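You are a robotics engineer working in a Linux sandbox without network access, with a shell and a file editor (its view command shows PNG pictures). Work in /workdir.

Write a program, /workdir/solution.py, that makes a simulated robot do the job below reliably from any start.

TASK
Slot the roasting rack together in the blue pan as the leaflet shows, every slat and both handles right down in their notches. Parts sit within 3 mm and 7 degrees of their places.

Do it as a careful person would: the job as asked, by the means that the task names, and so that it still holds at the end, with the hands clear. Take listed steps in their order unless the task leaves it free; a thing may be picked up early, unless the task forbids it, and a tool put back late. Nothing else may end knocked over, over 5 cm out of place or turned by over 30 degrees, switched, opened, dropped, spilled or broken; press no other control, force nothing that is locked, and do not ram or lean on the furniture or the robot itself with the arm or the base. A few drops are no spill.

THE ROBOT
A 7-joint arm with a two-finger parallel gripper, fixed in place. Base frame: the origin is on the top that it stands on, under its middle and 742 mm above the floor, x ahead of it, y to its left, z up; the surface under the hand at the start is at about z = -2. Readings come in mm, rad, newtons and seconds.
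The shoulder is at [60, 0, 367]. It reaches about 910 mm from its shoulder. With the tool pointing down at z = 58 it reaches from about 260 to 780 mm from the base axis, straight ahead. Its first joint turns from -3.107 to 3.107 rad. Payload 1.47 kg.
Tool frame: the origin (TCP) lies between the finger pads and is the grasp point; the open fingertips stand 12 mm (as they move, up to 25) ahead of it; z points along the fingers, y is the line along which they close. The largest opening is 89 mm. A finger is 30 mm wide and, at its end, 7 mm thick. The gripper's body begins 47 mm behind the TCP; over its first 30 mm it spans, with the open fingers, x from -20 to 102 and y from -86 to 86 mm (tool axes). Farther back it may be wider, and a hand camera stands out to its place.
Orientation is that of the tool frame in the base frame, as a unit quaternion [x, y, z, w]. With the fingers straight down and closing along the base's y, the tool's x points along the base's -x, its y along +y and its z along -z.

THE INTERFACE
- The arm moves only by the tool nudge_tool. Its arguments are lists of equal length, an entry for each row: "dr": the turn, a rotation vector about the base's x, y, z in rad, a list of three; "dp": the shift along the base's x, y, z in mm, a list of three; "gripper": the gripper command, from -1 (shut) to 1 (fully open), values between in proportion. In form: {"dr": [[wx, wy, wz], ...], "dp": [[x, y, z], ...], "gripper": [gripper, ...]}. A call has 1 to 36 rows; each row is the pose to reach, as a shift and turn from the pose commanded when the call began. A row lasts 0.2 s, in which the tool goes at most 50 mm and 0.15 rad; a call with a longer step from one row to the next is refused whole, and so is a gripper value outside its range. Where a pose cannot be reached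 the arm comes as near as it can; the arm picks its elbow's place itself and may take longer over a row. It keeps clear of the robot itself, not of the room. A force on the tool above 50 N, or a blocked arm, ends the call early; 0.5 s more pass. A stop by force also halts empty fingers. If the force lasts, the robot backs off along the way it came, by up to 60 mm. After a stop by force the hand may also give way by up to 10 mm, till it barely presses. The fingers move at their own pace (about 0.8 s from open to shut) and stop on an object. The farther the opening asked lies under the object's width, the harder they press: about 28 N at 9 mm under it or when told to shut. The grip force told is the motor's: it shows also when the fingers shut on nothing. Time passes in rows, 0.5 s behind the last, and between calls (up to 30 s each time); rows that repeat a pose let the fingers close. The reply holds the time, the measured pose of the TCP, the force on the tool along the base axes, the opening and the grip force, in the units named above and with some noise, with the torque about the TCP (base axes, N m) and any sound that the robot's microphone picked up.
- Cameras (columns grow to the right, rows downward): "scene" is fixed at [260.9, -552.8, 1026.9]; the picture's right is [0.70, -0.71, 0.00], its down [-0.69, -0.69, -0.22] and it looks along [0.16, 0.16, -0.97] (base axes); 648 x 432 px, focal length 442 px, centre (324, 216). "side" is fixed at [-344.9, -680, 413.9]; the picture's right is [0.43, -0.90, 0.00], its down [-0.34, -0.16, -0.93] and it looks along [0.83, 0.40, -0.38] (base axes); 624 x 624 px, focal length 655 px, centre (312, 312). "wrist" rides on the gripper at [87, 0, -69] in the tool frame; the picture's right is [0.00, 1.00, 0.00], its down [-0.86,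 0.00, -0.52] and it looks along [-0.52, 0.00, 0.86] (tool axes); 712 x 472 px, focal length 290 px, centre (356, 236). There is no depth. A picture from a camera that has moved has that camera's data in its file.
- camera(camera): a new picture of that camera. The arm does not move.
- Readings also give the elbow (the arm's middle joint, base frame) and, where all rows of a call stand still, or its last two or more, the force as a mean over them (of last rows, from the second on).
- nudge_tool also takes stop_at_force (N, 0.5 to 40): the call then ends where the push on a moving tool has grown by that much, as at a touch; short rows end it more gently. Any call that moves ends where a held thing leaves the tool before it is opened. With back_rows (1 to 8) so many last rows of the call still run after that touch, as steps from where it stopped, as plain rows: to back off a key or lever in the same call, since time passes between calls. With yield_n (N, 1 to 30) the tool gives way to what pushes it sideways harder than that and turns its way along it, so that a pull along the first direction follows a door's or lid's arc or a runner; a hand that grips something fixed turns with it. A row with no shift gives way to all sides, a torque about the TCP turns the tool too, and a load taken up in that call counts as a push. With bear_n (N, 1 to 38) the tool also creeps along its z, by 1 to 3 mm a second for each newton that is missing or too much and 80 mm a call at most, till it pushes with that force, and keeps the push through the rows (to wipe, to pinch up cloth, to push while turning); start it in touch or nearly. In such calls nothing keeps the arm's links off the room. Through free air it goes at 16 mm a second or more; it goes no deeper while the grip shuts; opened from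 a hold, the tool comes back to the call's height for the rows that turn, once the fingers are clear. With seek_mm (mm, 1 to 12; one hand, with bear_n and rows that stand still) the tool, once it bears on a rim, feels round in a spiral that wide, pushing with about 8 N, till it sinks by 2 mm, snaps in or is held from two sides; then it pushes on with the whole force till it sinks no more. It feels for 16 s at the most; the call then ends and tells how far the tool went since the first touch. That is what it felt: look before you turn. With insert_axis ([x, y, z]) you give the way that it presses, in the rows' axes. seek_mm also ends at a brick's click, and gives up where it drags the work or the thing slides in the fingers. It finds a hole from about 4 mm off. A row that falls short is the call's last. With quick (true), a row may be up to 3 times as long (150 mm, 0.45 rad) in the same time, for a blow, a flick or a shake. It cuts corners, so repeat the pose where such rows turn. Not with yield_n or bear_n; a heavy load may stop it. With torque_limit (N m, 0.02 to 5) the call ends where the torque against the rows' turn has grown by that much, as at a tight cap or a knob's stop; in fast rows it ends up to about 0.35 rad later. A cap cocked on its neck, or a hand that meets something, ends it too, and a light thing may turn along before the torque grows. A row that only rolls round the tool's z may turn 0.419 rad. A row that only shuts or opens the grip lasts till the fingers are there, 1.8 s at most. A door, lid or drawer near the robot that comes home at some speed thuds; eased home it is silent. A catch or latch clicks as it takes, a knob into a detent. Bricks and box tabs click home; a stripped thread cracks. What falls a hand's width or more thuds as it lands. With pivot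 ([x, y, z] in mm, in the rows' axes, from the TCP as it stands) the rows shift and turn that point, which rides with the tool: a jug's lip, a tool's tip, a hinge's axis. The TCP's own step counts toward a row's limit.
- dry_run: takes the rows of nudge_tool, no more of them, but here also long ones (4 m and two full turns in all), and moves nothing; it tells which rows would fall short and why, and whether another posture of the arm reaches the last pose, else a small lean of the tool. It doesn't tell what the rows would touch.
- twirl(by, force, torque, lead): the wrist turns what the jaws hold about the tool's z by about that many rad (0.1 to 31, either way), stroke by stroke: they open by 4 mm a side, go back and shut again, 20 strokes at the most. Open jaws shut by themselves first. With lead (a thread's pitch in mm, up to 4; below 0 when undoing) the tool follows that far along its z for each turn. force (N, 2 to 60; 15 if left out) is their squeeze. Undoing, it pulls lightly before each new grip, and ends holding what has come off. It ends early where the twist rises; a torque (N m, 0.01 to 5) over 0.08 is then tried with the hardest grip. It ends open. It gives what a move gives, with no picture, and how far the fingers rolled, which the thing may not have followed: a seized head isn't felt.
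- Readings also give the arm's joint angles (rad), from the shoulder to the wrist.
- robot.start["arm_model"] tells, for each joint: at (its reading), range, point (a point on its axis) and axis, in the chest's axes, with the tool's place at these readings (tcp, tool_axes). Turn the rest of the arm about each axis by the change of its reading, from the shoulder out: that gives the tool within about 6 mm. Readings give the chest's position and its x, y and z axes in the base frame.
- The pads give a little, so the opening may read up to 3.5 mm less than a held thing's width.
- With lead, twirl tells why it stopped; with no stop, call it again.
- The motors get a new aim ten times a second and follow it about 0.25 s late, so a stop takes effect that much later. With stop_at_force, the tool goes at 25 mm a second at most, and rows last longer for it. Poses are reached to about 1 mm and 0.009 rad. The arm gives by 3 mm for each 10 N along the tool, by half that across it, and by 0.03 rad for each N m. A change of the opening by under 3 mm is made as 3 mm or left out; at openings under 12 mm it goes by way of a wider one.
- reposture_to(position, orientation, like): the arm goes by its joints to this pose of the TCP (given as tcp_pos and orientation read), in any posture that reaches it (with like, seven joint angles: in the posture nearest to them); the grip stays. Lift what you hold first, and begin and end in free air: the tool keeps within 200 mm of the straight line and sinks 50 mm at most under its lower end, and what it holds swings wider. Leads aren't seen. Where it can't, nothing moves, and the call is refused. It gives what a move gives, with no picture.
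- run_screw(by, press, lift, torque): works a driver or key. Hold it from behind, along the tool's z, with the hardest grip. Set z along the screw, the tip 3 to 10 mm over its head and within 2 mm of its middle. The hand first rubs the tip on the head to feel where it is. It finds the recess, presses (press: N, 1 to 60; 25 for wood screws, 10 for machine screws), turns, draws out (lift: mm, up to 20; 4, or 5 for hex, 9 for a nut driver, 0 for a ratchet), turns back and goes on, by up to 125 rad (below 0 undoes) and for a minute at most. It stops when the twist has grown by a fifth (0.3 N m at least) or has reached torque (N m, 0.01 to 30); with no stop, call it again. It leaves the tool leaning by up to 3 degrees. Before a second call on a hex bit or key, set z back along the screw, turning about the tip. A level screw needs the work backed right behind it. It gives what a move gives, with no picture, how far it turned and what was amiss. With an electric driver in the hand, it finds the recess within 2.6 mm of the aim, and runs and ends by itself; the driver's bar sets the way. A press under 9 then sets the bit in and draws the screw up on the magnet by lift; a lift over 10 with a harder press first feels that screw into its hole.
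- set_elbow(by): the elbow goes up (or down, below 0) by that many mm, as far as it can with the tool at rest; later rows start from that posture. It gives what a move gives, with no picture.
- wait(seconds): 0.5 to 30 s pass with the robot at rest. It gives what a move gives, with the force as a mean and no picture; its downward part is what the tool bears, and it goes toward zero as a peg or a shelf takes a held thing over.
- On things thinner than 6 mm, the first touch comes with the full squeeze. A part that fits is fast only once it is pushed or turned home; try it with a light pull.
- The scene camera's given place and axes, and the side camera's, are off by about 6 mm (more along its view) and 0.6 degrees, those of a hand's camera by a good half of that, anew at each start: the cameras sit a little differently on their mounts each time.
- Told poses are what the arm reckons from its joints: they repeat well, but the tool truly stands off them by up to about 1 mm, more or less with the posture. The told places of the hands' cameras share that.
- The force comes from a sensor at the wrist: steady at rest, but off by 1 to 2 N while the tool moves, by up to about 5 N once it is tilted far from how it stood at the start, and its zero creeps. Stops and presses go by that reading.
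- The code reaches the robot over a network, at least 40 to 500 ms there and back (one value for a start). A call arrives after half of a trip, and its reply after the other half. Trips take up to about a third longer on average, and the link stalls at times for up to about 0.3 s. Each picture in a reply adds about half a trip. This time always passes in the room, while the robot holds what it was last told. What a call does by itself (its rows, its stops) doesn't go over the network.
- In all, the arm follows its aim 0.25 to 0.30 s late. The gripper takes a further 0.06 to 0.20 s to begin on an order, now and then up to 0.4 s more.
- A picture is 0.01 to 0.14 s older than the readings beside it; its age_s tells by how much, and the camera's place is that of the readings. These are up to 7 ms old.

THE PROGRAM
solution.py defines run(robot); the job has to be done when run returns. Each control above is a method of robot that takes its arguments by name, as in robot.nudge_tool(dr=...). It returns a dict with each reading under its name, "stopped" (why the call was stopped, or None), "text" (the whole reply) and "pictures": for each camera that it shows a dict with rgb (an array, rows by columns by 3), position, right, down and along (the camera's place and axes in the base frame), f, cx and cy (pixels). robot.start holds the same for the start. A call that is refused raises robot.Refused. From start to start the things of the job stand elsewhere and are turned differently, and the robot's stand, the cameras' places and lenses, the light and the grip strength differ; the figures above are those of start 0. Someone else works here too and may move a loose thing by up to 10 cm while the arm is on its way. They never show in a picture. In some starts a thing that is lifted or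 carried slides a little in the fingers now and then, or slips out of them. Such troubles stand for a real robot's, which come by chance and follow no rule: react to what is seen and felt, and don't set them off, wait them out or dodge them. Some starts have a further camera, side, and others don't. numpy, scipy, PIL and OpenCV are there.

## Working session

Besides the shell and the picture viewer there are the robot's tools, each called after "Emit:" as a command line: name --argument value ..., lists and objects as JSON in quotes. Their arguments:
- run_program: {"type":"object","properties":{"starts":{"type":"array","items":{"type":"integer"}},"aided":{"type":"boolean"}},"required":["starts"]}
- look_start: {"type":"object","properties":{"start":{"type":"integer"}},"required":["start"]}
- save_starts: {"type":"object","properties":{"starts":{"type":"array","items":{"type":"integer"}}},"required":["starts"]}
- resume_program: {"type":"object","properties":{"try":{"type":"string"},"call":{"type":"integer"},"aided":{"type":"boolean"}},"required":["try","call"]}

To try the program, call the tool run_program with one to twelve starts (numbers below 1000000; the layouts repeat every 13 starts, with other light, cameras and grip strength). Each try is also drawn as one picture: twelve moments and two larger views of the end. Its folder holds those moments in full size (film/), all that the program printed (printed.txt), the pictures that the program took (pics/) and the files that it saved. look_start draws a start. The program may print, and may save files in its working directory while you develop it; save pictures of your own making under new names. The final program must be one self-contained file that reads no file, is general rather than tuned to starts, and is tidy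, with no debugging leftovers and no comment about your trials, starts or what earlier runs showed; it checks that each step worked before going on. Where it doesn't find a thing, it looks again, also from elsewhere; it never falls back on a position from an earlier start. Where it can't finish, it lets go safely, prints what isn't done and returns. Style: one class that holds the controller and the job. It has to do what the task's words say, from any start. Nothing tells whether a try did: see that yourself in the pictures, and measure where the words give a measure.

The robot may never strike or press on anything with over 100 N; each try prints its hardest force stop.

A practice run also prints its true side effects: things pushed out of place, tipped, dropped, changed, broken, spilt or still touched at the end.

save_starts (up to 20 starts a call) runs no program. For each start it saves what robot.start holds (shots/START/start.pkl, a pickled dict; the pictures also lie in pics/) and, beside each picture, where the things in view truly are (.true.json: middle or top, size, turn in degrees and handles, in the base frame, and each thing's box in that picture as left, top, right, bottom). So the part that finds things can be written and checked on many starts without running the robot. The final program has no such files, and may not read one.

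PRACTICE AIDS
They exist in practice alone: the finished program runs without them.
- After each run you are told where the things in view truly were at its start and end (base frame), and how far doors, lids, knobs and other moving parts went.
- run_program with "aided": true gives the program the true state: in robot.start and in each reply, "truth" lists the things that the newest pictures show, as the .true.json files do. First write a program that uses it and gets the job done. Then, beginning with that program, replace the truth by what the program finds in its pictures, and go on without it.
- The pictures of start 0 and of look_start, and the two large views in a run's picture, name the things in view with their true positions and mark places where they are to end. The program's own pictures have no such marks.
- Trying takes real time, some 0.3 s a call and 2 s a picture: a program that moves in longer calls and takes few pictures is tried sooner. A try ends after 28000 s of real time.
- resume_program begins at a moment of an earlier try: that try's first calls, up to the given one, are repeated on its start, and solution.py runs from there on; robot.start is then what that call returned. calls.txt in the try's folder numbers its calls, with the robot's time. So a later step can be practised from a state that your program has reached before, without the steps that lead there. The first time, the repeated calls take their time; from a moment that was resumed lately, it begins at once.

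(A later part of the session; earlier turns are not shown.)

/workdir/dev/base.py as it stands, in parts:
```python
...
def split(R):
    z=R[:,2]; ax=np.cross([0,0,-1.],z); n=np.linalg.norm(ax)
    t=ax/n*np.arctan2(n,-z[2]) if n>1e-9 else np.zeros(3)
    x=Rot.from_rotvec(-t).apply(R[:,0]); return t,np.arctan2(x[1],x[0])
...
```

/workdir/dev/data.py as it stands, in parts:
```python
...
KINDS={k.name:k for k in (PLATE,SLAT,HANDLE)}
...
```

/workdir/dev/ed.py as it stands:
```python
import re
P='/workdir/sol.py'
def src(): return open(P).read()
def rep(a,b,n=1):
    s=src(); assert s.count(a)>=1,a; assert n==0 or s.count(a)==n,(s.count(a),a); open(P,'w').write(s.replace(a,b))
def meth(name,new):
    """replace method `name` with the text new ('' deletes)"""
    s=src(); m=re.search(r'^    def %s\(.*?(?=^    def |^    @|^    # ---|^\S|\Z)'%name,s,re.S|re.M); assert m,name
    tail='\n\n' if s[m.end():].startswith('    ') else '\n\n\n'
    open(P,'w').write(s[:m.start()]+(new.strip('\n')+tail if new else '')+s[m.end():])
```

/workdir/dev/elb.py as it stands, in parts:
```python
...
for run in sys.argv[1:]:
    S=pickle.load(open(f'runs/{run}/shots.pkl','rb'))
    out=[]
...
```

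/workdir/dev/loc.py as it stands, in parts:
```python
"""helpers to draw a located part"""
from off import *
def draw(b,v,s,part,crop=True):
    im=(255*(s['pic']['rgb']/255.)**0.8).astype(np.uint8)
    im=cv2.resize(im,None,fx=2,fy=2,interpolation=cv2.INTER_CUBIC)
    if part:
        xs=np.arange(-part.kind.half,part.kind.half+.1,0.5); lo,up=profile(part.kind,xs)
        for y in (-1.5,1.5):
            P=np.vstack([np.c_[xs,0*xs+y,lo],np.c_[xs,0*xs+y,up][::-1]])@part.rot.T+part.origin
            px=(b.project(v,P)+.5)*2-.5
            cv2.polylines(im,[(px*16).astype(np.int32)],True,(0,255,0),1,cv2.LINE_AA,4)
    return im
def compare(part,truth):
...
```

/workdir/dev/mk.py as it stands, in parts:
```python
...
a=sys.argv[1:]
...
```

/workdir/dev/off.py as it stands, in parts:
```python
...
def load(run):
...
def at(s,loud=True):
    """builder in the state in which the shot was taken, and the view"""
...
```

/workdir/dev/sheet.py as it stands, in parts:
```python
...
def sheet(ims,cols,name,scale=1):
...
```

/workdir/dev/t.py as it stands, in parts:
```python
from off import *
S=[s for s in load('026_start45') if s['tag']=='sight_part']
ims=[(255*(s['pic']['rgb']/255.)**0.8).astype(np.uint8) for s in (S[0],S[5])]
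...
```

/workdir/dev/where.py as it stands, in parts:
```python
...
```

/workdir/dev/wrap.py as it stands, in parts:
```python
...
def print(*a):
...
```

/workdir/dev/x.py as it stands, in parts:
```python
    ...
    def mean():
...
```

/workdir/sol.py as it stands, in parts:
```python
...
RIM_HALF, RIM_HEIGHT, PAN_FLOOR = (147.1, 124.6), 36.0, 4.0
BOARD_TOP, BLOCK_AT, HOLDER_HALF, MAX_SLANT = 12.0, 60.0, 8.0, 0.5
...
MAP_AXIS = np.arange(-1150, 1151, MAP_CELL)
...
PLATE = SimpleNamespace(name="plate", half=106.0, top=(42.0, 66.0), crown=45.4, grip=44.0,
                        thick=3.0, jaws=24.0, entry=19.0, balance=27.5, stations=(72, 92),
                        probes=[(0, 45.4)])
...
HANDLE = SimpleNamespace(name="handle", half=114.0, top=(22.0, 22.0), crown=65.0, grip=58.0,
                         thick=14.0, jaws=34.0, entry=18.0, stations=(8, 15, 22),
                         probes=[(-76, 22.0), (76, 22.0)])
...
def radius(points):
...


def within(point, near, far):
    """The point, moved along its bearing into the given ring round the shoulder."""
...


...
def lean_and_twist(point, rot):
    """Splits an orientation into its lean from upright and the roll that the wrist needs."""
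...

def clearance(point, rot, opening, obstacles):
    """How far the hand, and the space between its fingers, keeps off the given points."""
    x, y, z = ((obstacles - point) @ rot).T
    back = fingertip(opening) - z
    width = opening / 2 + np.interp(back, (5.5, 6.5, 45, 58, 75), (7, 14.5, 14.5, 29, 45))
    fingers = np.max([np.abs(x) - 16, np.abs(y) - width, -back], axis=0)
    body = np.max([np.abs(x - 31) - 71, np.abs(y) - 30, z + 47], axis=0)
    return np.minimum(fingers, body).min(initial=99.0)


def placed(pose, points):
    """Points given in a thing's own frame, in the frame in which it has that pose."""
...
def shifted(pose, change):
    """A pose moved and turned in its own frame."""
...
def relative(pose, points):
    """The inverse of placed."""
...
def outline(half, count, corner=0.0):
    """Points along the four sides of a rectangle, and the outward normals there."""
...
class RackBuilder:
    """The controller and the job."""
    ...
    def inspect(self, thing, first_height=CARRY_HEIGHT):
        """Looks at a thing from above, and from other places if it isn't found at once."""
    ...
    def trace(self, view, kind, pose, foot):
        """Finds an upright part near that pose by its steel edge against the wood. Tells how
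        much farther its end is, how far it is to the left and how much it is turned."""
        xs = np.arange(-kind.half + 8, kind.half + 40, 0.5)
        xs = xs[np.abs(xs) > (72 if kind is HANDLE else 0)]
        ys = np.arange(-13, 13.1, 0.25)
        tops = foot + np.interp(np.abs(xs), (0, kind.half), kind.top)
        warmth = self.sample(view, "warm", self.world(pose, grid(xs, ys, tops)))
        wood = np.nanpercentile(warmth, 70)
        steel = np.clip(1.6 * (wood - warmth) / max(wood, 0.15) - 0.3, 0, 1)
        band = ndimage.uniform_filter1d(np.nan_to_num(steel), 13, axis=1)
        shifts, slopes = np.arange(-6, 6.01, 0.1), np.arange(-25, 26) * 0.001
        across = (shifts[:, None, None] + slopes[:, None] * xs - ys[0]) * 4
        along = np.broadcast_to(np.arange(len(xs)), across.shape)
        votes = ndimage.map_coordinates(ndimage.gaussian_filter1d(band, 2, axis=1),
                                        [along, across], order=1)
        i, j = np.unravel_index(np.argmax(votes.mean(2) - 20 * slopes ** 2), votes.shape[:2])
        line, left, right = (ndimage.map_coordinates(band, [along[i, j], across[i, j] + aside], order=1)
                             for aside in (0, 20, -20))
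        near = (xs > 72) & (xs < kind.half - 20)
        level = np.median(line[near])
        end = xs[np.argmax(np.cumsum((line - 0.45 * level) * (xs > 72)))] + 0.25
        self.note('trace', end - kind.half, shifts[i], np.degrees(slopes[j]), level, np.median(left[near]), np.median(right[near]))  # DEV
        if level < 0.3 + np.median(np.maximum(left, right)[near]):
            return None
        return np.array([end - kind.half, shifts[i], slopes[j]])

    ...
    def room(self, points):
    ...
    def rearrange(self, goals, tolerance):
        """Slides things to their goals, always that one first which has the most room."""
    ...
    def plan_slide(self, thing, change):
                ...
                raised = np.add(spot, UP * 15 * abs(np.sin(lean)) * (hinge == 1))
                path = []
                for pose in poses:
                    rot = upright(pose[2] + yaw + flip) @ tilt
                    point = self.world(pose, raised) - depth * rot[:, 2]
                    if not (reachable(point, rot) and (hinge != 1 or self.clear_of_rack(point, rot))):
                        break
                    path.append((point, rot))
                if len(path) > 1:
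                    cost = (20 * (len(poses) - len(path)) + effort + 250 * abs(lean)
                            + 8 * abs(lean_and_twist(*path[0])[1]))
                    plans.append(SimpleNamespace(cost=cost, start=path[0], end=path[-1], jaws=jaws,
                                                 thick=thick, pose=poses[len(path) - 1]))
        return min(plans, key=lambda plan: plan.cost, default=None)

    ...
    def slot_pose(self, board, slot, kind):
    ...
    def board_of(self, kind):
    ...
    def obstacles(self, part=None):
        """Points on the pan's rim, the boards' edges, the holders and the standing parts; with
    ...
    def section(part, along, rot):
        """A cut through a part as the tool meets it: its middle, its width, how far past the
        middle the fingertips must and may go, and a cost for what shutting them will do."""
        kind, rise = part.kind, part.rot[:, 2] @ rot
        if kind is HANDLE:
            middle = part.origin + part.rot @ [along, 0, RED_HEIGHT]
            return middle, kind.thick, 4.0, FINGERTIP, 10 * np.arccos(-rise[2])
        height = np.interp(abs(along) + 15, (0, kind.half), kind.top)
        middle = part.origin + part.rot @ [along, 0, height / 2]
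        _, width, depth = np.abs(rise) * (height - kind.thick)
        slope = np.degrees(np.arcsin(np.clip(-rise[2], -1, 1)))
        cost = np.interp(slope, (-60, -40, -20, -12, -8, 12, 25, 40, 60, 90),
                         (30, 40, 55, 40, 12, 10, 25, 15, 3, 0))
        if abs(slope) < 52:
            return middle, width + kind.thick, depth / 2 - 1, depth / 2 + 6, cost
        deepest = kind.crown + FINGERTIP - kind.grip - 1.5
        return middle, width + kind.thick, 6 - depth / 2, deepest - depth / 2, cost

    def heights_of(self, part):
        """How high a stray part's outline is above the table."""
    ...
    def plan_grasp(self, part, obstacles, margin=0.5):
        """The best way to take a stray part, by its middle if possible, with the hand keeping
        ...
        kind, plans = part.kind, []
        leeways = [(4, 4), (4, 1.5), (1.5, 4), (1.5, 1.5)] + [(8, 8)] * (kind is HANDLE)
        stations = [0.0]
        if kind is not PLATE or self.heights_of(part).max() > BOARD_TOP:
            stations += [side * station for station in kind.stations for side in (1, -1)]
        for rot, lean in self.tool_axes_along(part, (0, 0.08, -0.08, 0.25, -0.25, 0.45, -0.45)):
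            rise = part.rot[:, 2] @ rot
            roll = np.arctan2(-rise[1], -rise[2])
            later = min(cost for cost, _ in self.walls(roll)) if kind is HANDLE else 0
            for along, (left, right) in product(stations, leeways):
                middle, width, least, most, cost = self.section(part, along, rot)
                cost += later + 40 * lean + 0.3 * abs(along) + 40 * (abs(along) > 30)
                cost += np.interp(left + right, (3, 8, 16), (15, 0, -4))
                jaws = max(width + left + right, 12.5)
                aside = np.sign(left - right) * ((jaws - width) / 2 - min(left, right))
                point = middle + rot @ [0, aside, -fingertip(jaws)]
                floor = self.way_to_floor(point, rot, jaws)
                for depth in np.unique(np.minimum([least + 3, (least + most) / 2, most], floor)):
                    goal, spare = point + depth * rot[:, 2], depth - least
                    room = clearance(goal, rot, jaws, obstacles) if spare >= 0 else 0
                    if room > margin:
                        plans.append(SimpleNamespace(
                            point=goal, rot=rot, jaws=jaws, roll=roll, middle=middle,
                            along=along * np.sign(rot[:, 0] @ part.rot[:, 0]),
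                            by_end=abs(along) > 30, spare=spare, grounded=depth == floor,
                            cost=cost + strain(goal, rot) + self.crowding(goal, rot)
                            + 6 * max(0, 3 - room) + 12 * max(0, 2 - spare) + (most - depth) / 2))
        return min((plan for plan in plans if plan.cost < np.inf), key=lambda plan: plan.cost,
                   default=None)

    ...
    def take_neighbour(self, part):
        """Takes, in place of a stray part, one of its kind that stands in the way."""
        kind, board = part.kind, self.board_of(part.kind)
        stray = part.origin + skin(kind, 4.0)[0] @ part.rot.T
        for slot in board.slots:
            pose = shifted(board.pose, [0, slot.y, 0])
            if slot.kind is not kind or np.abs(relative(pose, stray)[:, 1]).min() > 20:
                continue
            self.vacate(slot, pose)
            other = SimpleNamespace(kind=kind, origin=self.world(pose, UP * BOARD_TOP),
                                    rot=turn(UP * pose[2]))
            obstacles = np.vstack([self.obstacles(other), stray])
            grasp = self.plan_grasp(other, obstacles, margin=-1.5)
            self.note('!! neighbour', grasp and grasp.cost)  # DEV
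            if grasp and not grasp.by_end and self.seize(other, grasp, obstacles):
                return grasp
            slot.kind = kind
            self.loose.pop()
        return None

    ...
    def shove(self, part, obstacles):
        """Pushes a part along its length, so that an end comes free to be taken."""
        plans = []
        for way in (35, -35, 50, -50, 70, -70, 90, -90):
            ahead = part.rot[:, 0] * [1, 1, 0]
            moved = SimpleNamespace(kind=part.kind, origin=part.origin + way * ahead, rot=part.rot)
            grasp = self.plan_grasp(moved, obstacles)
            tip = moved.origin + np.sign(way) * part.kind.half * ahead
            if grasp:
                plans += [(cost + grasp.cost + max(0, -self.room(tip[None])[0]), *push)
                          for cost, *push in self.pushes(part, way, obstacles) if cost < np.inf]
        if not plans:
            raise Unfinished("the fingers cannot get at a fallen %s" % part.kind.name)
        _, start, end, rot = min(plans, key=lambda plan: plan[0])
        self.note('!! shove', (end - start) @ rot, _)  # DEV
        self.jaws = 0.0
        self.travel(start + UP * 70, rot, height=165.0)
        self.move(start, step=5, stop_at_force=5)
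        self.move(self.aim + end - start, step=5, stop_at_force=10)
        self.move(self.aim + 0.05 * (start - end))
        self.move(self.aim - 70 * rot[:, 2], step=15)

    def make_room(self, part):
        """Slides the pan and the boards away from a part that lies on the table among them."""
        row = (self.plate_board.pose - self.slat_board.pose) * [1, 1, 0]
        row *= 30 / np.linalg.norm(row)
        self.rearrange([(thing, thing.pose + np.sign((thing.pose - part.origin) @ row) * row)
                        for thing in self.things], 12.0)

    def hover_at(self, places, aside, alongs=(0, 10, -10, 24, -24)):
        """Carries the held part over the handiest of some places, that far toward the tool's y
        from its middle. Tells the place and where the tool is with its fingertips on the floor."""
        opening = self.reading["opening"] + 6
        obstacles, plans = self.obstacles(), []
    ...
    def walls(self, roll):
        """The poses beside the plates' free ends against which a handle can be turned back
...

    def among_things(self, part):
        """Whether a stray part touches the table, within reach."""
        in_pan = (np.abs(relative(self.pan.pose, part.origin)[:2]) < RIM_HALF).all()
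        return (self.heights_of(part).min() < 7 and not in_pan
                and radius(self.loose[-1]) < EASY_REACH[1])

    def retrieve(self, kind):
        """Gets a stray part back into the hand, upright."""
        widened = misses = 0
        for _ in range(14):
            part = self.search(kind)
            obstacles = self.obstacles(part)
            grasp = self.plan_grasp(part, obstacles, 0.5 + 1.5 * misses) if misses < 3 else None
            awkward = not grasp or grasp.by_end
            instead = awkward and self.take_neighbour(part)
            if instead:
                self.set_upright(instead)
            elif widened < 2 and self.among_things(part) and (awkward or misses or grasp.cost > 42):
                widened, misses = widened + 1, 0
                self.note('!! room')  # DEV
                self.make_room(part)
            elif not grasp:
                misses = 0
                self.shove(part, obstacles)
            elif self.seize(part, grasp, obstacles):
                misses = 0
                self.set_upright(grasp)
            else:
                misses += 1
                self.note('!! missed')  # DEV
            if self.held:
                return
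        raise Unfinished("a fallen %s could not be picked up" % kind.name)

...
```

View /workdir/v/a.png

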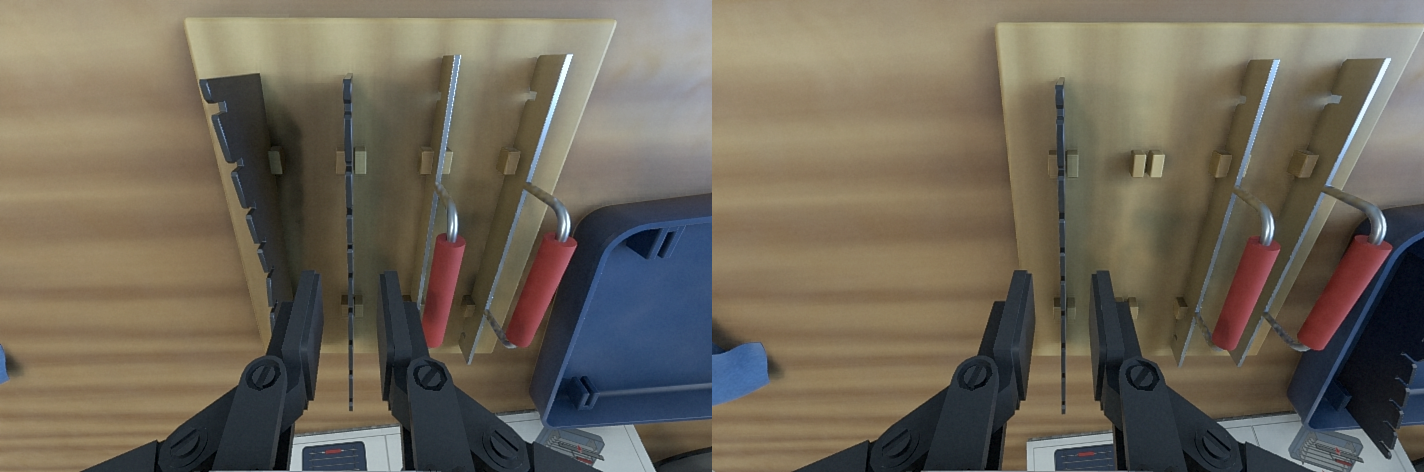

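```bash
cd /workdir && cat > dev/trb.py <<'E'
"""benchmark of trace variants on recorded sightings"""
from off import *
import re,inspect,textwrap
src=textwrap.dedent(inspect.getsource(RackBuilder.trace))
def variant(*pairs):
    s=src
    for a,b in pairs: assert a in s,a; s=s.replace(a,b)
    ns=dict(vars(sol)); exec(s,ns); return ns['trace']
V={'now':variant(),'cap1.4':variant(('- 0.3, 0, 1)','- 0.3, 0, 1.4)')),'cap1.4b':variant(('- 0.3, 0, 1)','- 0.3, 0, 1.5)'),('0.45 * level','0.45 * min(level, 1.1)'))}
rows={k:[] for k in V}
for run in sorted(glob.glob('runs/026*/shots.pkl')+glob.glob('runs/022*/shots.pkl')+glob.glob('runs/020*/shots.pkl')):
    run=run.split('/')[1]
    for s in pickle.load(open(f'runs/{run}/shots.pkl','rb')):
        if s['tag']!='sight_part': continue
        s['pic']['rgb']=cv2.imdecode(s['pic']['rgb'],1)
        b,v=at(s,False); kind=[x for x in b.seats if not x.done][0].kind; board=b.board_of(kind)
        toward=np.sign(relative(board.pose,b.pan.pose)[1])
        slot=max((x for x in board.slots if x.kind is kind),key=lambda x:toward*x.y)
        pose=b.slot_pose(board,slot,kind)
        t=min([t for t in s['truth'] if t['name'].endswith(kind.name)],key=lambda t:np.linalg.norm(t['centre'][:2]-pose[:2]))
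        if np.linalg.norm(t['centre'][:2]-pose[:2])>6: continue
        for k,f in V.items():
            N=[]; b.note=lambda *a:N.append(a)
            f(b,v,kind,pose,BOARD_TOP); n=N[0]
            e=relative(shifted(pose,[n[1],n[2],0]),t['centre'])
            rows[k].append((run,s['call'],kind.name,e[0],e[1],n[4]-max(n[5:7]),n[4]))
for k,R in rows.items():
    for name in ('plate','slat','handle'):
        A=np.array([r[3:] for r in R if r[2]==name])
        print(k,name,len(A),'along %.2f+-%.2f [%.1f %.1f]'%(A[:,0].mean(),A[:,0].std(),A[:,0].min(),A[:,0].max()),'across %.2f+-%.2f max %.1f'%(A[:,1].mean(),A[:,1].std(),abs(A[:,1]).max()),'margins',np.sort(A[:,2])[[0,1,5,10,15]],'level',A[:,3].min().round(2))
E
python3 dev/trb.py
```

```text
now plate 63 along -0.14+-0.90 [-1.5 1.8] across 0.21+-0.66 max 1.9 margins [0.24  0.282 0.294 0.355 0.498] level 0.78
now slat 138 along -0.22+-0.71 [-1.7 1.7] across 0.18+-0.76 max 2.9 margins [0.251 0.471 0.535 0.586 0.631] level 0.8
now handle 34 along -0.25+-0.75 [-1.5 1.5] across 0.12+-1.03 max 3.1 margins [0.621 0.638 0.856 0.914 0.965] level 0.97
cap1.4 plate 63 along 0.01+-0.84 [-1.5 1.8] across 0.21+-0.65 max 1.8 margins [0.505 0.544 0.634 0.662 0.681] level 0.83
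cap1.4 slat 138 along -0.07+-0.70 [-1.4 1.7] across 0.19+-0.76 max 2.9 margins [0.547 0.87  0.923 0.958 0.997] level 1.01
cap1.4 handle 34 along -0.10+-0.66 [-1.2 1.5] across 0.13+-1.04 max 3.1 margins [1.    1.021 1.159 1.209 1.256] level 1.14
cap1.4b plate 63 along -0.04+-0.87 [-1.5 1.8] across 0.21+-0.65 max 1.8 margins [0.505 0.544 0.661 0.711 0.733] level 0.83
cap1.4b slat 138 along -0.17+-0.71 [-1.5 1.7] across 0.20+-0.76 max 2.9 margins [0.668 0.958 0.989 1.006 1.042] level 1.01
cap1.4b handle 34 along -0.16+-0.70 [-1.2 1.5] across 0.13+-1.04 max 3.1 margins [1.    1.067 1.159 1.254 1.283] level 1.14
```

```bash
cd /workdir && cat > dev/p.py <<'E'
from ed import *
rep("- 0.3, 0, 1)","- 0.3, 0, 1.4)")
E
(cd dev && python3 p.py); cat > dev/t2.py <<'E'
from data import *
P=pickle.load(open('dev/plates.pkl','rb'))
def fix(b,part):
    for o in b.seats+b.slat_board.slots+b.plate_board.slots+[part]:
        if o.kind: o.kind=KINDS[o.kind.name]
def show(g): return g and 'lean %s jaws %.0f along %.0f spare %.1f cost %.0f'%(np.degrees(lean_and_twist(g.point,g.rot)[0]).round(),g.jaws,g.along,g.spare,g.cost)
class Stop(Exception): pass
def stop(*a,**k): raise Stop
for key,(b,part) in P.items():
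    fix(b,part); b.note=lambda *a:print('      ',*a); b.travel=stop
    for rep in range(2):
        ob=b.obstacles(part); g=b.plan_grasp(part,ob); print(key,'r %.0f'%radius(part.origin+part.rot[:,2]*22),show(g))
        if not g:
            try: b.shove(part,ob)
            except Stop: pass
            except Unfinished as e: print('      ',e)
        s=[s for s in b.plate_board.slots if s.kind is PLATE]
        if not s: break
        s[0].kind=None
E
python3 dev/t2.py; dev/lg 022_start28 117 165
```

```text
('022_start28', 117) r 732 None
       the fingers cannot get at a fallen plate
('022_start28', 159) r 732 None
       the fingers cannot get at a fallen plate
('022_start25', 93) r 723 None
       !! shove [-94.654  -2.897 -28.866] 124.81942960434202
('022_start25', 200) r 692 None
       !! shove [-59.      0.024   0.12 ] 94.144466020554
('022_start27', 69) r 290 None
       !! shove [-98.999   0.     -0.274] 49.01492184895591
('022_start27', 69) r 290 lean [-25.   4.   0.] jaws 47 along 0 spare 1.5 cost 90
('022_start24', 69) r 642 None
       !! shove [78.965 -0.    -1.659] 85.4124791596856
('022_start24', 69) r 642 None
       !! shove [78.965 -0.    -1.659] 85.4124791596856
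('022_start24', 99) r 641 None
       !! shove [78.977 -0.    -1.342] 85.96677663600984
117 !! slipped plate
117 --- SEARCH plate
125 outlined 1
125 TRUE part err [0.28 0.40 1.06] yaw -0.57 tilt 105.4 106 z 10.9
125 !! room
125 === REARRANGE
127 slide pan [517.1 258.6 41.1] [543.8 250.7 41.1] [[0 0 0] -0.80] 4
131 hold 2.80 [0.80 0.10 0.30]
133 slid 2.80 [-6.10 2.60 -0.20] [-0.04 0.04 0.03] [-1.33 1.70 -2.70]
134 relaxed [2.50 0.60 -0.60] [-1.83 1.30 -2.70]
138 --- SEARCH plate
146 outlined 0.94
146 TRUE part err [0.51 0.36 1.03] yaw -0.53 tilt 105.2 106 z 10.9
146 !! room
146 === REARRANGE
148 slide pan [541.3 251 41.1] [568.4 243.7 41.1] [[0 0 0] -0.83] 4
152 hold 2.80 [0.30 0.30 0.40]
154 slid 2.80 [-3.90 2.90 0.30] [-0.09 0.11 0.12] [-1.39 2.84 -3.10]
155 relaxed [3 0.20 -0.50] [-2.09 2.24 -3.20]
159 --- SEARCH plate
```

```bash
cd /workdir && cat > dev/p.py <<'E'
from ed import *
rep('''            if slot.kind is not kind or np.abs(relative(pose, stray)[:, 1]).min() > 20:
''','''            if slot.kind is not kind or np.abs(relative(pose, stray)[:, 1]).min() > kind.top[1]:
''')
meth('make_room','''    def make_room(self, part):
        """Slides the pan and the boards away from a part that lies on the table among them."""
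        row = (self.plate_board.pose - self.slat_board.pose) * [1, 1, 0]
        goals = []
        for thing in self.things:
            shift = 30 * np.sign((thing.pose - part.origin) @ row) * row / np.linalg.norm(row)
            rim = placed(thing.pose, outline(thing.half, 21)[0])
            if self.room(rim + shift).min() > -12:
                goals.append((thing, thing.pose + shift))
        self.rearrange(goals, 12.0)
''')
meth('among_things','''    def on_table(self, part):
        """Whether a stray part touches the table."""
        in_pan = (np.abs(relative(self.pan.pose, part.origin)[:2]) < RIM_HALF).all()
        return self.heights_of(part).min() < 7 and not in_pan
''')
rep('''            elif widened < 2 and self.among_things(part) and (awkward or misses or grasp.cost > 42):
''','''            elif (widened < (2 if grasp else 5) and self.on_table(part)
                  and (awkward or misses or grasp.cost > 42)):
''')
rep('''                plans += [(cost + grasp.cost + max(0, -self.room(tip[None])[0]), *push)
''','''                later = (grasp.cost + max(0, -self.room(tip[None])[0])
                         + np.linalg.norm(grasp.point - within(grasp.point, 290.0, 660.0)))
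                plans += [(cost + later, *push)
''')
rep("for _ in range(14):\n            part = self.search","for _ in range(18):\n            part = self.search")
E
(cd dev && python3 p.py); cat dev/two.py; python3 dev/mk.py 022_start28 117 022_start25 93 022_start27 69 022_start24 99 dev/two.py
```

```text
def ENTRY(d):
    d.survey()
    todo=[s for s in d.seats if not s.done]
    d.fit_part(todo[0])
    if d.loose: d.fit_part(todo[1])
    d.withdraw()
```

Emit:
resume_program --try "022_start28" --call 117 --aided true

```text
start 28: the program ran to its end; ended at 1270 s after 538 calls; force stops 0; side effects: none; picture: runs/029_start28/film.png
truly, at the start (base frame, mm): blue roasting pan middle [396.0, 463.0, 14.0], turned 76.0 degrees; notched plate middle [407.0, 795.0, 41.0], turned 179.0 degrees; notched plate middle [408.0, 845.0, 41.0], turned 179.0 degrees; red lifting handle middle [405.0, 695.0, 41.0], turned 179.0 degrees; steel slat middle [338.0, 57.0, 19.0], turned 175.0 degrees; steel slat middle [341.0, 88.0, 19.0], turned 175.0 degrees; steel slat middle [344.0, 119.0, 19.0], turned 175.0 degrees; steel slat middle [346.0, 150.0, 19.0], turned 175.0 degrees; steel slat middle [349.0, 180.0, 19.0], turned 175.0 degrees; steel slat middle [352.0, 211.0, 19.0], turned 175.0 degrees; steel slat middle [355.0, 242.0, 19.0], turned 175.0 degrees; red lifting handle middle [406.0, 745.0, 41.0], turned 179.0 degrees; slat board middle [346.0, 150.0, 6.0], turned 85.0 degrees
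truly, at the end (base frame, mm): blue roasting pan middle [405.0, 265.0, 14.0], turned 80.0 degrees; notched plate middle [421.0, 359.0, 33.0], turned 170.0 degrees; notched plate middle [269.0, 701.0, 4.0], turned 172.0 degrees; red lifting handle middle [302.0, 475.0, 41.0], turned 177.0 degrees; steel slat middle [287.0, -79.0, 19.0], turned 172.0 degrees; steel slat middle [291.0, -49.0, 19.0], turned 172.0 degrees; steel slat middle [295.0, -18.0, 19.0], turned 172.0 degrees; steel slat middle [290.0, 14.0, 19.0], turned 172.0 degrees; steel slat middle [304.0, 43.0, 19.0], turned 172.0 degrees; steel slat middle [308.0, 74.0, 19.0], turned 172.0 degrees; steel slat middle [312.0, 105.0, 19.0], turned 172.0 degrees; red lifting handle middle [305.0, 527.0, 41.0], turned 177.0 degrees; plate board middle [306.0, 552.0, 8.0], turned 87.0 degrees; rack leaflet middle [48.0, 436.0, 129.0], turned 93.0 degrees; blue napkin middle [412.0, 1063.0, 16.0], its own corners [[367.0, 961.0, -3.0], [323.0, 1078.0, -2.0], [507.0, 1135.0, -2.0], [429.0, 1071.0, 40.0]], 24% lying open
Traceback (most recent call last):
  File "solution.py", line 2025, in run
    ENTRY(d)
    ~~~~~^^^
  File "solution.py", line 2041, in ENTRY
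    d.fit_part(todo[0])
    ~~~~~~~~~~^^^^^^^^^
  File "solution.py", line 1978, in fit_part
    return super().fit_part(seat)
           ~~~~~~~~~~~~~~~~^^^^^^
  File "solution.py", line 1178, in fit_part
    self.retrieve(seat.kind)
    ~~~~~~~~~~~~~^^^^^^^^^^^
  File "solution.py", line 1823, in retrieve
    self.shove(part, obstacles)
    ~~~~~~~~~~^^^^^^^^^^^^^^^^^
  File "solution.py", line 1623, in shove
    raise Unfinished("the fingers cannot get at a fallen %s" % part.kind.name)
<run_path>.Unfinished: the fingers cannot get at a fallen plate

calls 538 clock 1269.6 cpu 128 | !! room; !! room; !! room; !! room; !! room; !! shove [-99.00 -0.12 -0.58] 156.11
```

Emit:
resume_program --try "022_start27" --call 69 --aided true

```text
start 27: the program ran to its end; ended at 262 s after 51 calls; force stops 1, the hardest at 65 N; side effects: rack right tipped; rack plate0 is still touched; picture: runs/030_start27/film.png
truly, at the start (base frame, mm): blue roasting pan middle [279.0, -357.0, 11.0], turned 95.0 degrees; notched plate middle [345.0, -6.0, 38.0], turned 171.0 degrees; notched plate middle [353.0, 43.0, 38.0], turned 171.0 degrees; red lifting handle middle [329.0, -105.0, 37.0], turned 171.0 degrees; steel slat middle [283.0, -745.0, 16.0], turned 178.0 degrees; steel slat middle [284.0, -714.0, 16.0], turned 178.0 degrees; steel slat middle [285.0, -683.0, 16.0], turned 178.0 degrees; steel slat middle [287.0, -652.0, 16.0], turned 178.0 degrees; steel slat middle [288.0, -621.0, 16.0], turned 178.0 degrees; steel slat middle [289.0, -590.0, 16.0], turned 178.0 degrees; steel slat middle [291.0, -560.0, 16.0], turned 178.0 degrees; red lifting handle middle [337.0, -55.0, 37.0], turned 171.0 degrees; rack leaflet middle [11.0, -369.0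, 126.0], turned 86.0 degrees
truly, at the end (base frame, mm): blue roasting pan middle [236.0, -330.0, 11.0], turned 91.0 degrees; notched plate middle [292.0, -210.0, 95.0], turned -178.0 degrees; notched plate middle [235.0, -236.0, 30.0], turned -179.0 degrees; red lifting handle middle [296.0, -200.0, 31.0], turned -178.0 degrees; steel slat middle [260.0, -685.0, 16.0], turned -179.0 degrees; steel slat middle [259.0, -654.0, 16.0], turned -179.0 degrees; steel slat middle [258.0, -623.0, 16.0], turned -179.0 degrees; steel slat middle [240.0, -592.0, 16.0], turned -179.0 degrees; steel slat middle [257.0, -561.0, 16.0], turned -179.0 degrees; steel slat middle [257.0, -530.0, 16.0], turned -179.0 degrees; steel slat middle [256.0, -499.0, 16.0], turned -179.0 degrees; red lifting handle middle [295.0, -205.0, 75.0], turned -176.0 degrees; plate board middle [294.0, -170.0, 105.0], turned -86.0 degrees; rack leaflet middle [6.0, -370.0, 126.0], turned 87.0 degrees; slat board middle [257.0, -592.0, 3.0], turned 91.0 degrees
es(kind), -kind.top[1] / 2 - 1.5)
               ~~~~~~~~~~~~~^^^^^^^^^^^^^^^^^^^^^^^^^^^^^^^^^^^^^^^^^^
  File "solution.py", line 1666, in hover_at
    self.travel(np.array([*point[:2], max(self.aim[2], point[2] + 45)]), rot,
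    ~~~~~~~~~~~^^^^^^^^^^^^^^^^^^^^^^^^^^^^^^^^^^^^^^^^^^^^^^^^^^^^^^^^^^^^^^
                (far or self.held is not SLAT) * (self.headroom() + 45))
                ^^^^^^^^^^^^^^^^^^^^^^^^^^^^^^^^^^^^^^^^^^^^^^^^^^^^^^^^
  File "solution.py", line 352, in travel
    self.cross_to(point, rot, height)
    ~~~~~~~~~~~~~^^^^^^^^^^^^^^^^^^^^
  File "solution.py", line 377, in cross_to
    raise Unfinished("the arm was stopped on its way: " + self.reading["stopped"])
<run_path>.Unfinished: the arm was stopped on its way: stopped in row 9: the force on the tool passed its limit at 65 N (the readings are from after the stop); the commanded pose is now the measured one

calls 51 clock 262.0 cpu 34 | !! neighbour 0.97; !! wiggle 3.00 2.30 1.90; !! aside
```

Emit:
resume_program --try "022_start24" --call 99 --aided true

```text
start 24: the program ran to its end; ended at 417 s after 88 calls; force stops 0; side effects: none; picture: runs/031_start24/film.png
truly, at the start (base frame, mm): blue roasting pan middle [450.0, -365.0, 10.0], turned 5.0 degrees; notched plate middle [751.0, -271.0, 37.0], turned 92.0 degrees; notched plate middle [801.0, -269.0, 37.0], turned 92.0 degrees; red lifting handle middle [651.0, -274.0, 37.0], turned 92.0 degrees; steel slat middle [31.0, -337.0, 15.0], turned 91.0 degrees; steel slat middle [62.0, -336.0, 15.0], turned 91.0 degrees; steel slat middle [93.0, -335.0, 15.0], turned 91.0 degrees; steel slat middle [124.0, -334.0, 15.0], turned 91.0 degrees; steel slat middle [155.0, -334.0, 15.0], turned 91.0 degrees; steel slat middle [186.0, -333.0, 15.0], turned 91.0 degrees; steel slat middle [217.0, -332.0, 15.0], turned 91.0 degrees; red lifting handle middle [701.0, -272.0, 37.0], turned 92.0 degrees; slat board middle [124.0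, -334.0, 2.0], turned 1.0 degrees
truly, at the end (base frame, mm): blue roasting pan middle [358.0, -392.0, 10.0], turned 5.0 degrees; notched plate middle [264.0, -400.0, 29.0], turned 95.0 degrees; notched plate middle [453.0, -383.0, 29.0], turned 95.0 degrees; red lifting handle middle [569.0, -287.0, 37.0], turned 86.0 degrees; steel slat middle [-69.0, -339.0, 15.0], turned 91.0 degrees; steel slat middle [-38.0, -339.0, 15.0], turned 91.0 degrees; steel slat middle [-7.0, -338.0, 15.0], turned 91.0 degrees; steel slat middle [24.0, -338.0, 15.0], turned 91.0 degrees; steel slat middle [55.0, -337.0, 15.0], turned 91.0 degrees; steel slat middle [86.0, -337.0, 15.0], turned 91.0 degrees; steel slat middle [117.0, -336.0, 15.0], turned 91.0 degrees; red lifting handle middle [619.0, -290.0, 37.0], turned 86.0 degrees; slat board middle [24.0, -338.0, 2.0], turned 1.0 degrees; rack leaflet middle [461.0, -24.0, 125.0], turned 10.0 degrees; plate board middle [644.0, -292.0, 4.0], turned -4.0 degrees
calls 88 clock 416.9 cpu 51 | !! shove [-78.98 0.28 1.36] 102.91; !! tug 2.70 [0.20 0.50 -1.40] [4.11 -18.49 0.00]; !! wiggle 3.00 2.16 1.96
```

```bash
cd /workdir && W=130 dev/lg 030_start27 30 60; python3 dev/where.py 029_start28;  W=130 dev/lg 029_start28 | grep -E "slide|!!" | head -60; W=130 dev/lg 031_start24 | grep -E "seize|err|flipped|regrip"
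```

```text
32 pressed 0.10
33 TRUE seat [-1.41 -0.56 0] 0 pan [1.94 0.48]
33 === PART 1 plate
33 --- SEARCH plate
41 outlined 0.91
41 TRUE part err [-0.79 -0.75 1.01] yaw -0.23 tilt 79.7 80 z 32
41 seize [349.2 38.7 38.7] [-25.3 4.53 0] 46.8 0 -105.5 0.80 97.8
44 down [0.23 -0.06 0.69] [-0.30 -0.20 1.20]
45 STOP stopped in row 2: the held thing left the tool; the commanded pose is now the measured one
46 STOP stopped in row 2: the held thing left the tool; the commanded pose is now the measured one
48 shut 14.1 [0.20 6.80 6.80]
50 TRUE SHIFT [1.68 16 50 124] 3.70
50 !! aside
50 place [280 -231 21.5] 31.9
51 STOP stopped in row 9: the force on the tool passed its limit at 65 N (the readings are from after the stop); the c
51 TRUE SHIFT [1.84 -15.1 47.8 145] 5.20
51 TRUE seat [49.6 -33.2 -19] 0 pan [-46 -64.5]
51 Traceback (most recent call last):
029_start28
   4 plate [  8. 118.  10.] yaw 0 tilt 107 z [-1. 21.] r 741 board r 627 hh--
   104 plate [  4. 119.  10.] yaw 1 tilt 107 z [-1. 21.] r 741 board r 627 hh--
   207 plate [  6. 122.  10.] yaw -0 tilt 105 z [-1. 20.] r 738 board r 620 hh--
   308 plate [  5. 126.   9.] yaw -1 tilt 104 z [-1. 19.] r 734 board r 613 hh--
   417 plate [  6. 128.   9.] yaw -2 tilt 103 z [-1. 18.] r 730 board r 606 hh--
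   518 plate [  7. 131.   9.] yaw -3 tilt 102 z [-1. 18.] r 729 board r 603 hh--
   532 plate [-44. 146.   7.] yaw -5 tilt 99 z [-1. 15.] r 731 board r 604 hh--
10 !! room
12 slide plate board [302.3 502.2 77.1] [302.2 498.4 77.1] [[0 0 0] 1.18] 14
23 slide plate board [303.2 501.4 77.1] [303 497.7 77.1] [[0 0 0] 1.18] 14
34 slide plate board [304 500.7 77.1] [303.8 497.2 77.1] [[0 0 0] 1.18] 14
45 slide plate board [303.8 500.2 77.1] [303.5 496.7 77.1] [[0 0 0] 1.18] 14
58 slide pan [364 150 41.1] [363.9 146.2 41.1] [[0 0 0] 0.71] 4
69 slide pan [365 147 41.1] [364.8 143 41.1] [[0 0 0] 0.70] 4
80 slide pan [365.7 145.5 41.1] [365.4 141.8 41.1] [[0 0 0] 0.69] 4
91 slide pan [366.2 144.3 41.1] [365.8 140.8 41.1] [[0 0 0] 0.68] 4
112 !! room
115 slide plate board [302.5 500.7 77.1] [302.4 489.8 77.1] [[0 0 0] 1.18] 14
126 slide plate board [303.4 493.8 77.1] [303.2 490.1 77.1] [[0 0 0] 1.18] 14
137 slide plate board [303.2 494.1 77.1] [303 490.4 77.1] [[0 0 0] 1.18] 14
148 slide plate board [303 493.4 77.1] [302.9 489.8 77.1] [[0 0 0] 1.18] 14
161 slide pan [366.6 143 41.1] [366.6 139.2 41.1] [[0 0 0] 0.68] 4
172 slide pan [368.2 141.5 41.1] [368 138 41.1] [[0 0 0] 0.66] 4
183 slide pan [369.5 139.3 41.1] [369.1 135.6 41.1] [[0 0 0] 0.65] 4
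194 slide pan [370.2 138.2 41.1] [369.7 134.6 41.1] [[0 0 0] 0.64] 4
213 !! room
216 slide plate board [302.9 493.8 77.1] [302.7 482.9 77.1] [[0 0 0] 1.18] 14
227 slide plate board [301.7 486.9 77.1] [301.9 483.2 77.1] [[0 0 0] 1.17] 14
238 slide plate board [301.9 487.2 77.1] [302 483.5 77.1] [[0 0 0] 1.17] 14
249 slide plate board [302 486.5 77.1] [302 482.8 77.1] [[0 0 0] 1.17] 14
262 slide pan [371 136.8 41.1] [370.9 133 41.1] [[0 0 0] 0.63] 4
273 slide pan [371.7 136 41.1] [371.5 132.3 41.1] [[0 0 0] 0.63] 4
284 slide pan [372.5 135 41.1] [372.3 131.5 41.1] [[0 0 0] 0.62] 4
295 slide pan [373.2 133.8 41.1] [372.8 130 41.1] [[0 0 0] 0.61] 4
315 !! room
317 slide plate board [301 486.8 77.1] [300.9 476 77.1] [[0 0 0] 1.17] 14
330 slide plate board [302.7 479.9 77.1] [302.4 476.2 77.1] [[0 0 0] 1.16] 14
341 slide plate board [303.1 479.2 77.1] [302.7 475.6 77.1] [[0 0 0] 1.15] 14
354 slide plate board [302 478.7 77.1] [301.8 475.2 77.1] [[0 0 0] 1.16] 14
369 slide pan [374 132.3 41.1] [374 128.5 41.1] [[0 0 0] 0.60] 4
380 slide pan [374.3 131.2 41.1] [374.2 127.6 41.1] [[0 0 0] 0.60] 4
391 slide pan [375.1 130 41.1] [374.8 126.1 41.1] [[0 0 0] 0.59] 4
402 slide pan [376 129.2 41.1] [375.7 125.4 41.1] [[0 0 0] 0.58] 4
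424 !! room
426 slide plate board [300.8 479.2 77.1] [300.7 472 77.1] [[0 0 0] 1.16] 14
437 slide plate board [301.7 477 77.1] [301.5 473.1 77.1] [[0 0 0] 1.16] 14
448 slide plate board [300.5 477.1 77.1] [300.5 473.3 77.1] [[0 0 0] 1.16] 14
459 slide plate board [301.5 476.3 77.1] [301.4 472.6 77.1] [[0 0 0] 1.16] 14
472 slide pan [375.8 128.7 41.1] [375.8 124.9 41.1] [[0 0 0] 0.58] 4
483 slide pan [376.5 127.9 41.1] [376.5 124.2 41.1] [[0 0 0] 0.58] 4
494 slide pan [377.9 126.4 41.1] [377.6 122.9 41.1] [[0 0 0] 0.56] 4
505 slide pan [378.3 125.3 41.1] [378 121.5 41.1] [[0 0 0] 0.56] 4
525 !! shove [-99 -0.12 -0.58] 156.1
13 TRUE part err [-1.19 -0.51 -0.55] yaw -0.46 tilt 70.6 71 z 25.2
31 TRUE part err [-0.57 0.04 -0.42] yaw 0.03 tilt 69.2 69 z 24.3
31 seize [643.7 -108.4 21.5] [-0.07 0 0] 69.9 -92 69.2 3 102.2
61 TRUE part err [-0.38 -0.41 -0.04] yaw -0.20 tilt 0.18 0 z 44.7
61 seize [658.5 -239.6 48.5] [0 0 0] 12.5 0 0.18 17.9 2.37
```

```bash
cd /workdir && cat > dev/t.py <<'E'
from off import *
ims=[]
for run in ['022_start28']+[f'026_start{n}' for n in (40,41,43,44,45,46,47,48,49,50,51)]:
    S=pickle.load(open(f'runs/{run}/shots.pkl','rb')); s=[s for s in S if s['tag']=='sight_part'][0]; s['pic']['rgb']=cv2.imdecode(s['pic']['rgb'],1)
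    b,_=at(s,False); R=b.room_map=pickle.load(open(f'runs/{run}/room.pkl','rb'))
    im=np.dstack([(R>0)*150+40]*3).astype(np.uint8)
    for t in b.things:
        for pose,c in ((t.pose-t.slid,(0,0,255)),(t.pose,(255,0,0))):
            P=placed(pose,[[x*t.half[0],y*t.half[1],0] for x,y in((1,1),(1,-1),(-1,-1),(-1,1))])
            cv2.polylines(im,[((P[:,1::-1]-MAP_AXIS[0])/4).astype(np.int32)],True,c,1)
    cv2.circle(im,(287,302),173,(0,160,0))
    print(run,[b.room(placed(t.pose,outline(t.half,21)[0])).min().round() for t in b.things],[t.slid[:2].round() for t in b.things])
    ims.append(im[180:])
sheet(ims,4,'v/a.png',0.75)
E
rm -f v/*; python3 dev/t.py | sed 's/np.float64//g; s/array//g'
```

```text
022_start28 [(17.0), (3.0), (33.0)] [([   4., -175.]), ([ -46., -130.]), ([-101., -193.])]
026_start40 [(19.0), (43.0), (18.0)] [([ 5., 91.]), ([-25.,  88.]), ([11., 59.])]
026_start41 [(27.0), (3.0), (57.0)] [([-149.,   -4.]), ([-114.,   38.]), ([-167.,   82.])]
026_start43 [(21.0), (22.0), (20.0)] [([-140.,   30.]), ([-178.,   -4.]), ([-136.,   50.])]
026_start44 [(27.0), (11.0), (29.0)] [([-119.,   -1.]), ([-79.,  -4.]), ([-129.,   28.])]
026_start45 [(25.0), (22.0), (18.0)] [([ -47., -151.]), ([ -15., -220.]), ([  10., -197.])]
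026_start46 [(15.0), (41.0), (-6.0)] [([-109.,   42.]), ([-55., 103.]), ([-58.,  59.])]
026_start47 [(29.0), (40.0), (23.0)] [([ 66., 100.]), ([ 47., 107.]), ([11., 92.])]
026_start48 [(25.0), (51.0), (8.0)] [([-109.,   34.]), ([-113.,   34.]), ([-25.,  52.])]
026_start49 [(30.0), (27.0), (20.0)] [([-82., -71.]), ([-43., -31.]), ([-125.,  -64.])]
026_start50 [(21.0), (24.0), (24.0)] [([-89., -17.]), ([-117.,   -4.]), ([-88.,  25.])]
026_start51 [(20.0), (18.0), (23.0)] [([-118.,  -30.]), ([-90., -10.]), ([-141.,   29.])]
```

View /workdir/v/a.png

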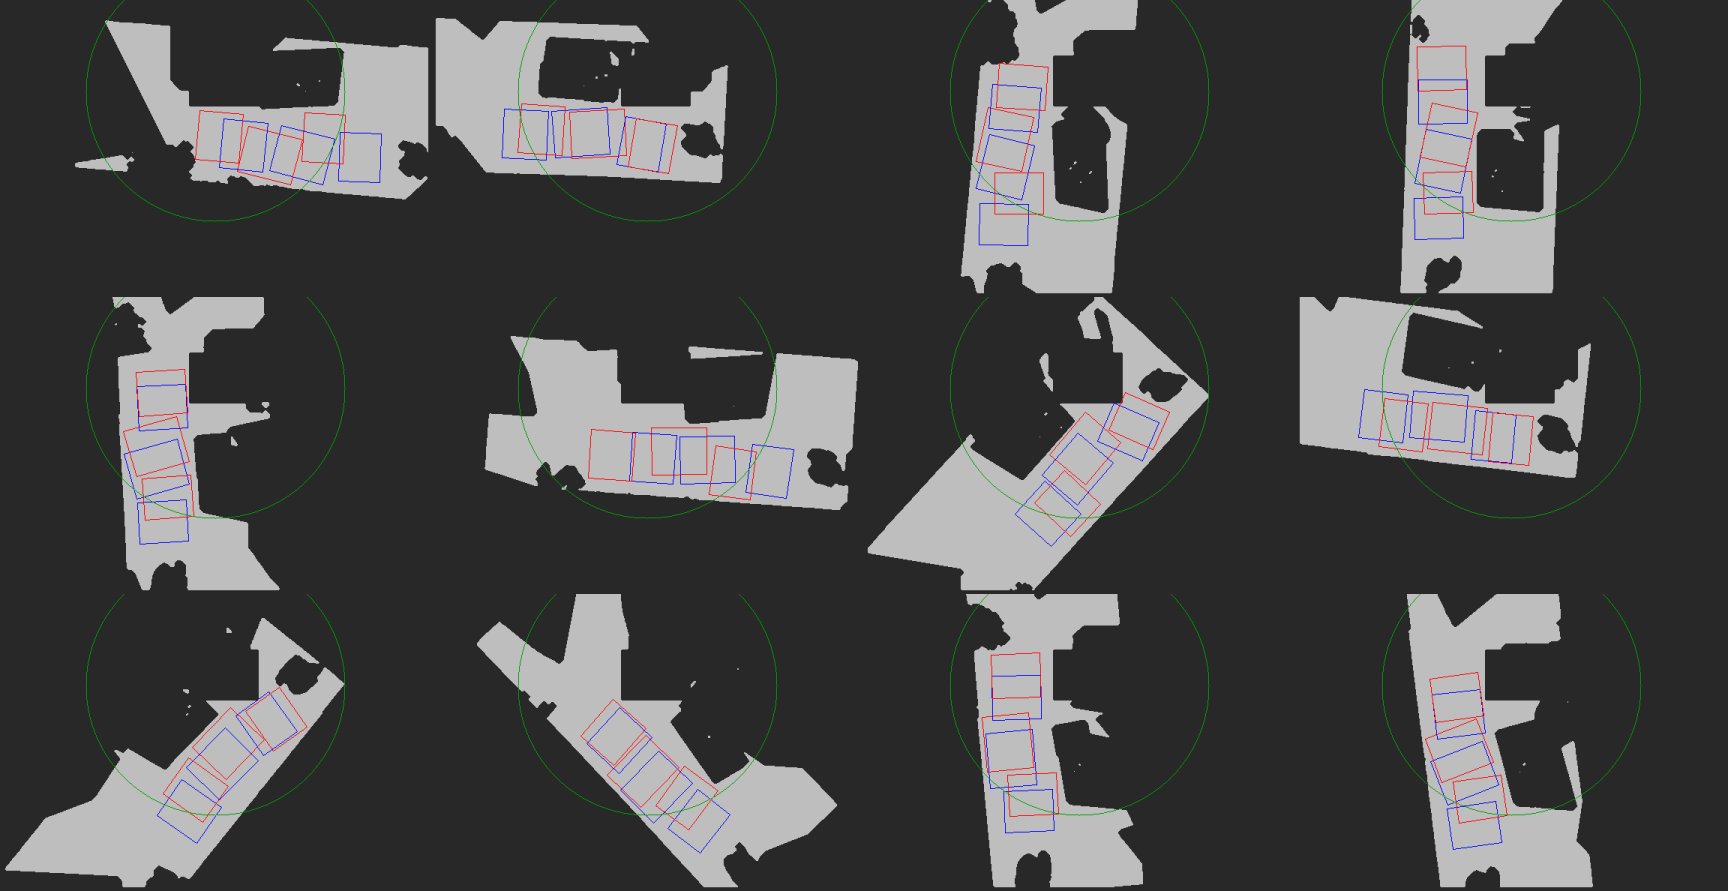

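```bash
cd /workdir && cat > dev/p.py <<'E'
from ed import *
rep('''def clearance(point, rot, opening, obstacles):
    """How far the hand, and the space between its fingers, keeps off the given points."""
''','''def clearance(point, rot, opening, obstacles, held=0.0):
    """How far the hand keeps off the given points while it shuts to the width held."""
''')
rep('''    fingers = np.max([np.abs(x) - 16, np.abs(y) - width, -back], axis=0)
''','''    between = np.minimum(held / 2 - np.abs(y), 25 - back) - 1
    fingers = np.max([np.abs(x) - 16, np.abs(y) - width, -back, between], axis=0)
''')
rep('''                         (30, 40, 55, 40, 12, 10, 25, 15, 3, 0))
''','''                         (30, 40, 55, 40, 12, 10, 25, 15, 3, 0))
        cost *= 2 if kind is PLATE and slope < 0 else 1
''')
rep('''                    room = clearance(goal, rot, jaws, obstacles) if spare >= 0 else 0
                    if room > margin:
''','''                    room = clearance(goal, rot, jaws, obstacles, width * flat) if spare >= 0 else -9
                    if room > margin:
''')
rep('''            later = min(cost for cost, _ in self.walls(roll)) if kind is HANDLE else 0
''','''            later = min(cost for cost, _ in self.walls(roll)) if kind is HANDLE else 0
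            flat = kind is PLATE and abs(rise[2]) < 0.3
''')
rep("if len(path) > 1:","if len(path) > 2:")
E
(cd dev && python3 p.py); python3 dev/t2.py
```

```text
('022_start28', 117) r 732 None
       the fingers cannot get at a fallen plate
('022_start28', 159) r 732 None
       the fingers cannot get at a fallen plate
('022_start25', 93) r 723 None
       !! shove [-94.654  -2.897 -28.866] 183.87661837907876
('022_start25', 200) r 692 None
       !! shove [-59.      0.024   0.12 ] 111.6540047938688
('022_start27', 69) r 290 lean [-0. -0.  0.] jaws 73 along 92 spare 7.0 cost 82
('022_start27', 69) r 290 lean [-0. -0.  0.] jaws 73 along 92 spare 7.0 cost 82
('022_start24', 69) r 642 None
       !! shove [-78.965   0.33    1.626] 100.93154445337535
('022_start24', 69) r 642 None
       !! shove [-78.965   0.33    1.626] 100.93154445337535
('022_start24', 99) r 641 None
       !! shove [-78.977   0.267   1.315] 101.72616927578326
```

```bash
cd /workdir && python3 dev/mk.py 022_start28 117 022_start25 93 022_start27 69 022_start24 99 dev/two.py
```

```text
(no output)
```

Emit:
resume_program --try "022_start27" --call 69 --aided true

```text
start 27: the program ran to its end; ended at 393 s after 110 calls; force stops 0; side effects: none; picture: runs/032_start27/film.png
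truly, at the start (base frame, mm): blue roasting pan middle [279.0, -357.0, 11.0], turned 95.0 degrees; notched plate middle [345.0, -6.0, 38.0], turned 171.0 degrees; notched plate middle [353.0, 43.0, 38.0], turned 171.0 degrees; red lifting handle middle [329.0, -105.0, 37.0], turned 171.0 degrees; steel slat middle [283.0, -745.0, 16.0], turned 178.0 degrees; steel slat middle [284.0, -714.0, 16.0], turned 178.0 degrees; steel slat middle [285.0, -683.0, 16.0], turned 178.0 degrees; steel slat middle [287.0, -652.0, 16.0], turned 178.0 degrees; steel slat middle [288.0, -621.0, 16.0], turned 178.0 degrees; steel slat middle [289.0, -590.0, 16.0], turned 178.0 degrees; steel slat middle [291.0, -560.0, 16.0], turned 178.0 degrees; red lifting handle middle [337.0, -55.0, 37.0], turned 171.0 degrees; rack leaflet middle [11.0, -369.0, 126.0], turned 86.0 degrees
truly, at the end (base frame, mm): blue roasting pan middle [284.0, -265.0, 11.0], turned 94.0 degrees; notched plate middle [291.0, -360.0, 30.0], turned -176.0 degrees; notched plate middle [278.0, -170.0, 30.0], turned -176.0 degrees; red lifting handle middle [338.0, -49.0, 37.0], turned 170.0 degrees; steel slat middle [260.0, -657.0, 16.0], turned 177.0 degrees; steel slat middle [262.0, -626.0, 16.0], turned 177.0 degrees; steel slat middle [263.0, -595.0, 16.0], turned 177.0 degrees; steel slat middle [247.0, -563.0, 16.0], turned 177.0 degrees; steel slat middle [266.0, -534.0, 16.0], turned 177.0 degrees; steel slat middle [268.0, -503.0, 16.0], turned 177.0 degrees; steel slat middle [270.0, -472.0, 16.0], turned 177.0 degrees; red lifting handle middle [346.0, -1.0, 37.0], turned 170.0 degrees; slat board middle [265.0, -564.0, 3.0], turned 87.0 degrees; rack leaflet middle [11.0, -369.0, 126.0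], turned 86.0 degrees; plate board middle [350.0, 23.0, 5.0], turned 80.0 degrees
calls 110 clock 392.7 cpu 50 | !! neighbour 0.97; !! wiggle 3.00 2.20 1.60; !! tug 64.80 [-0.20 -0.20 -0.60] [0.00 0.00 0.00]
```

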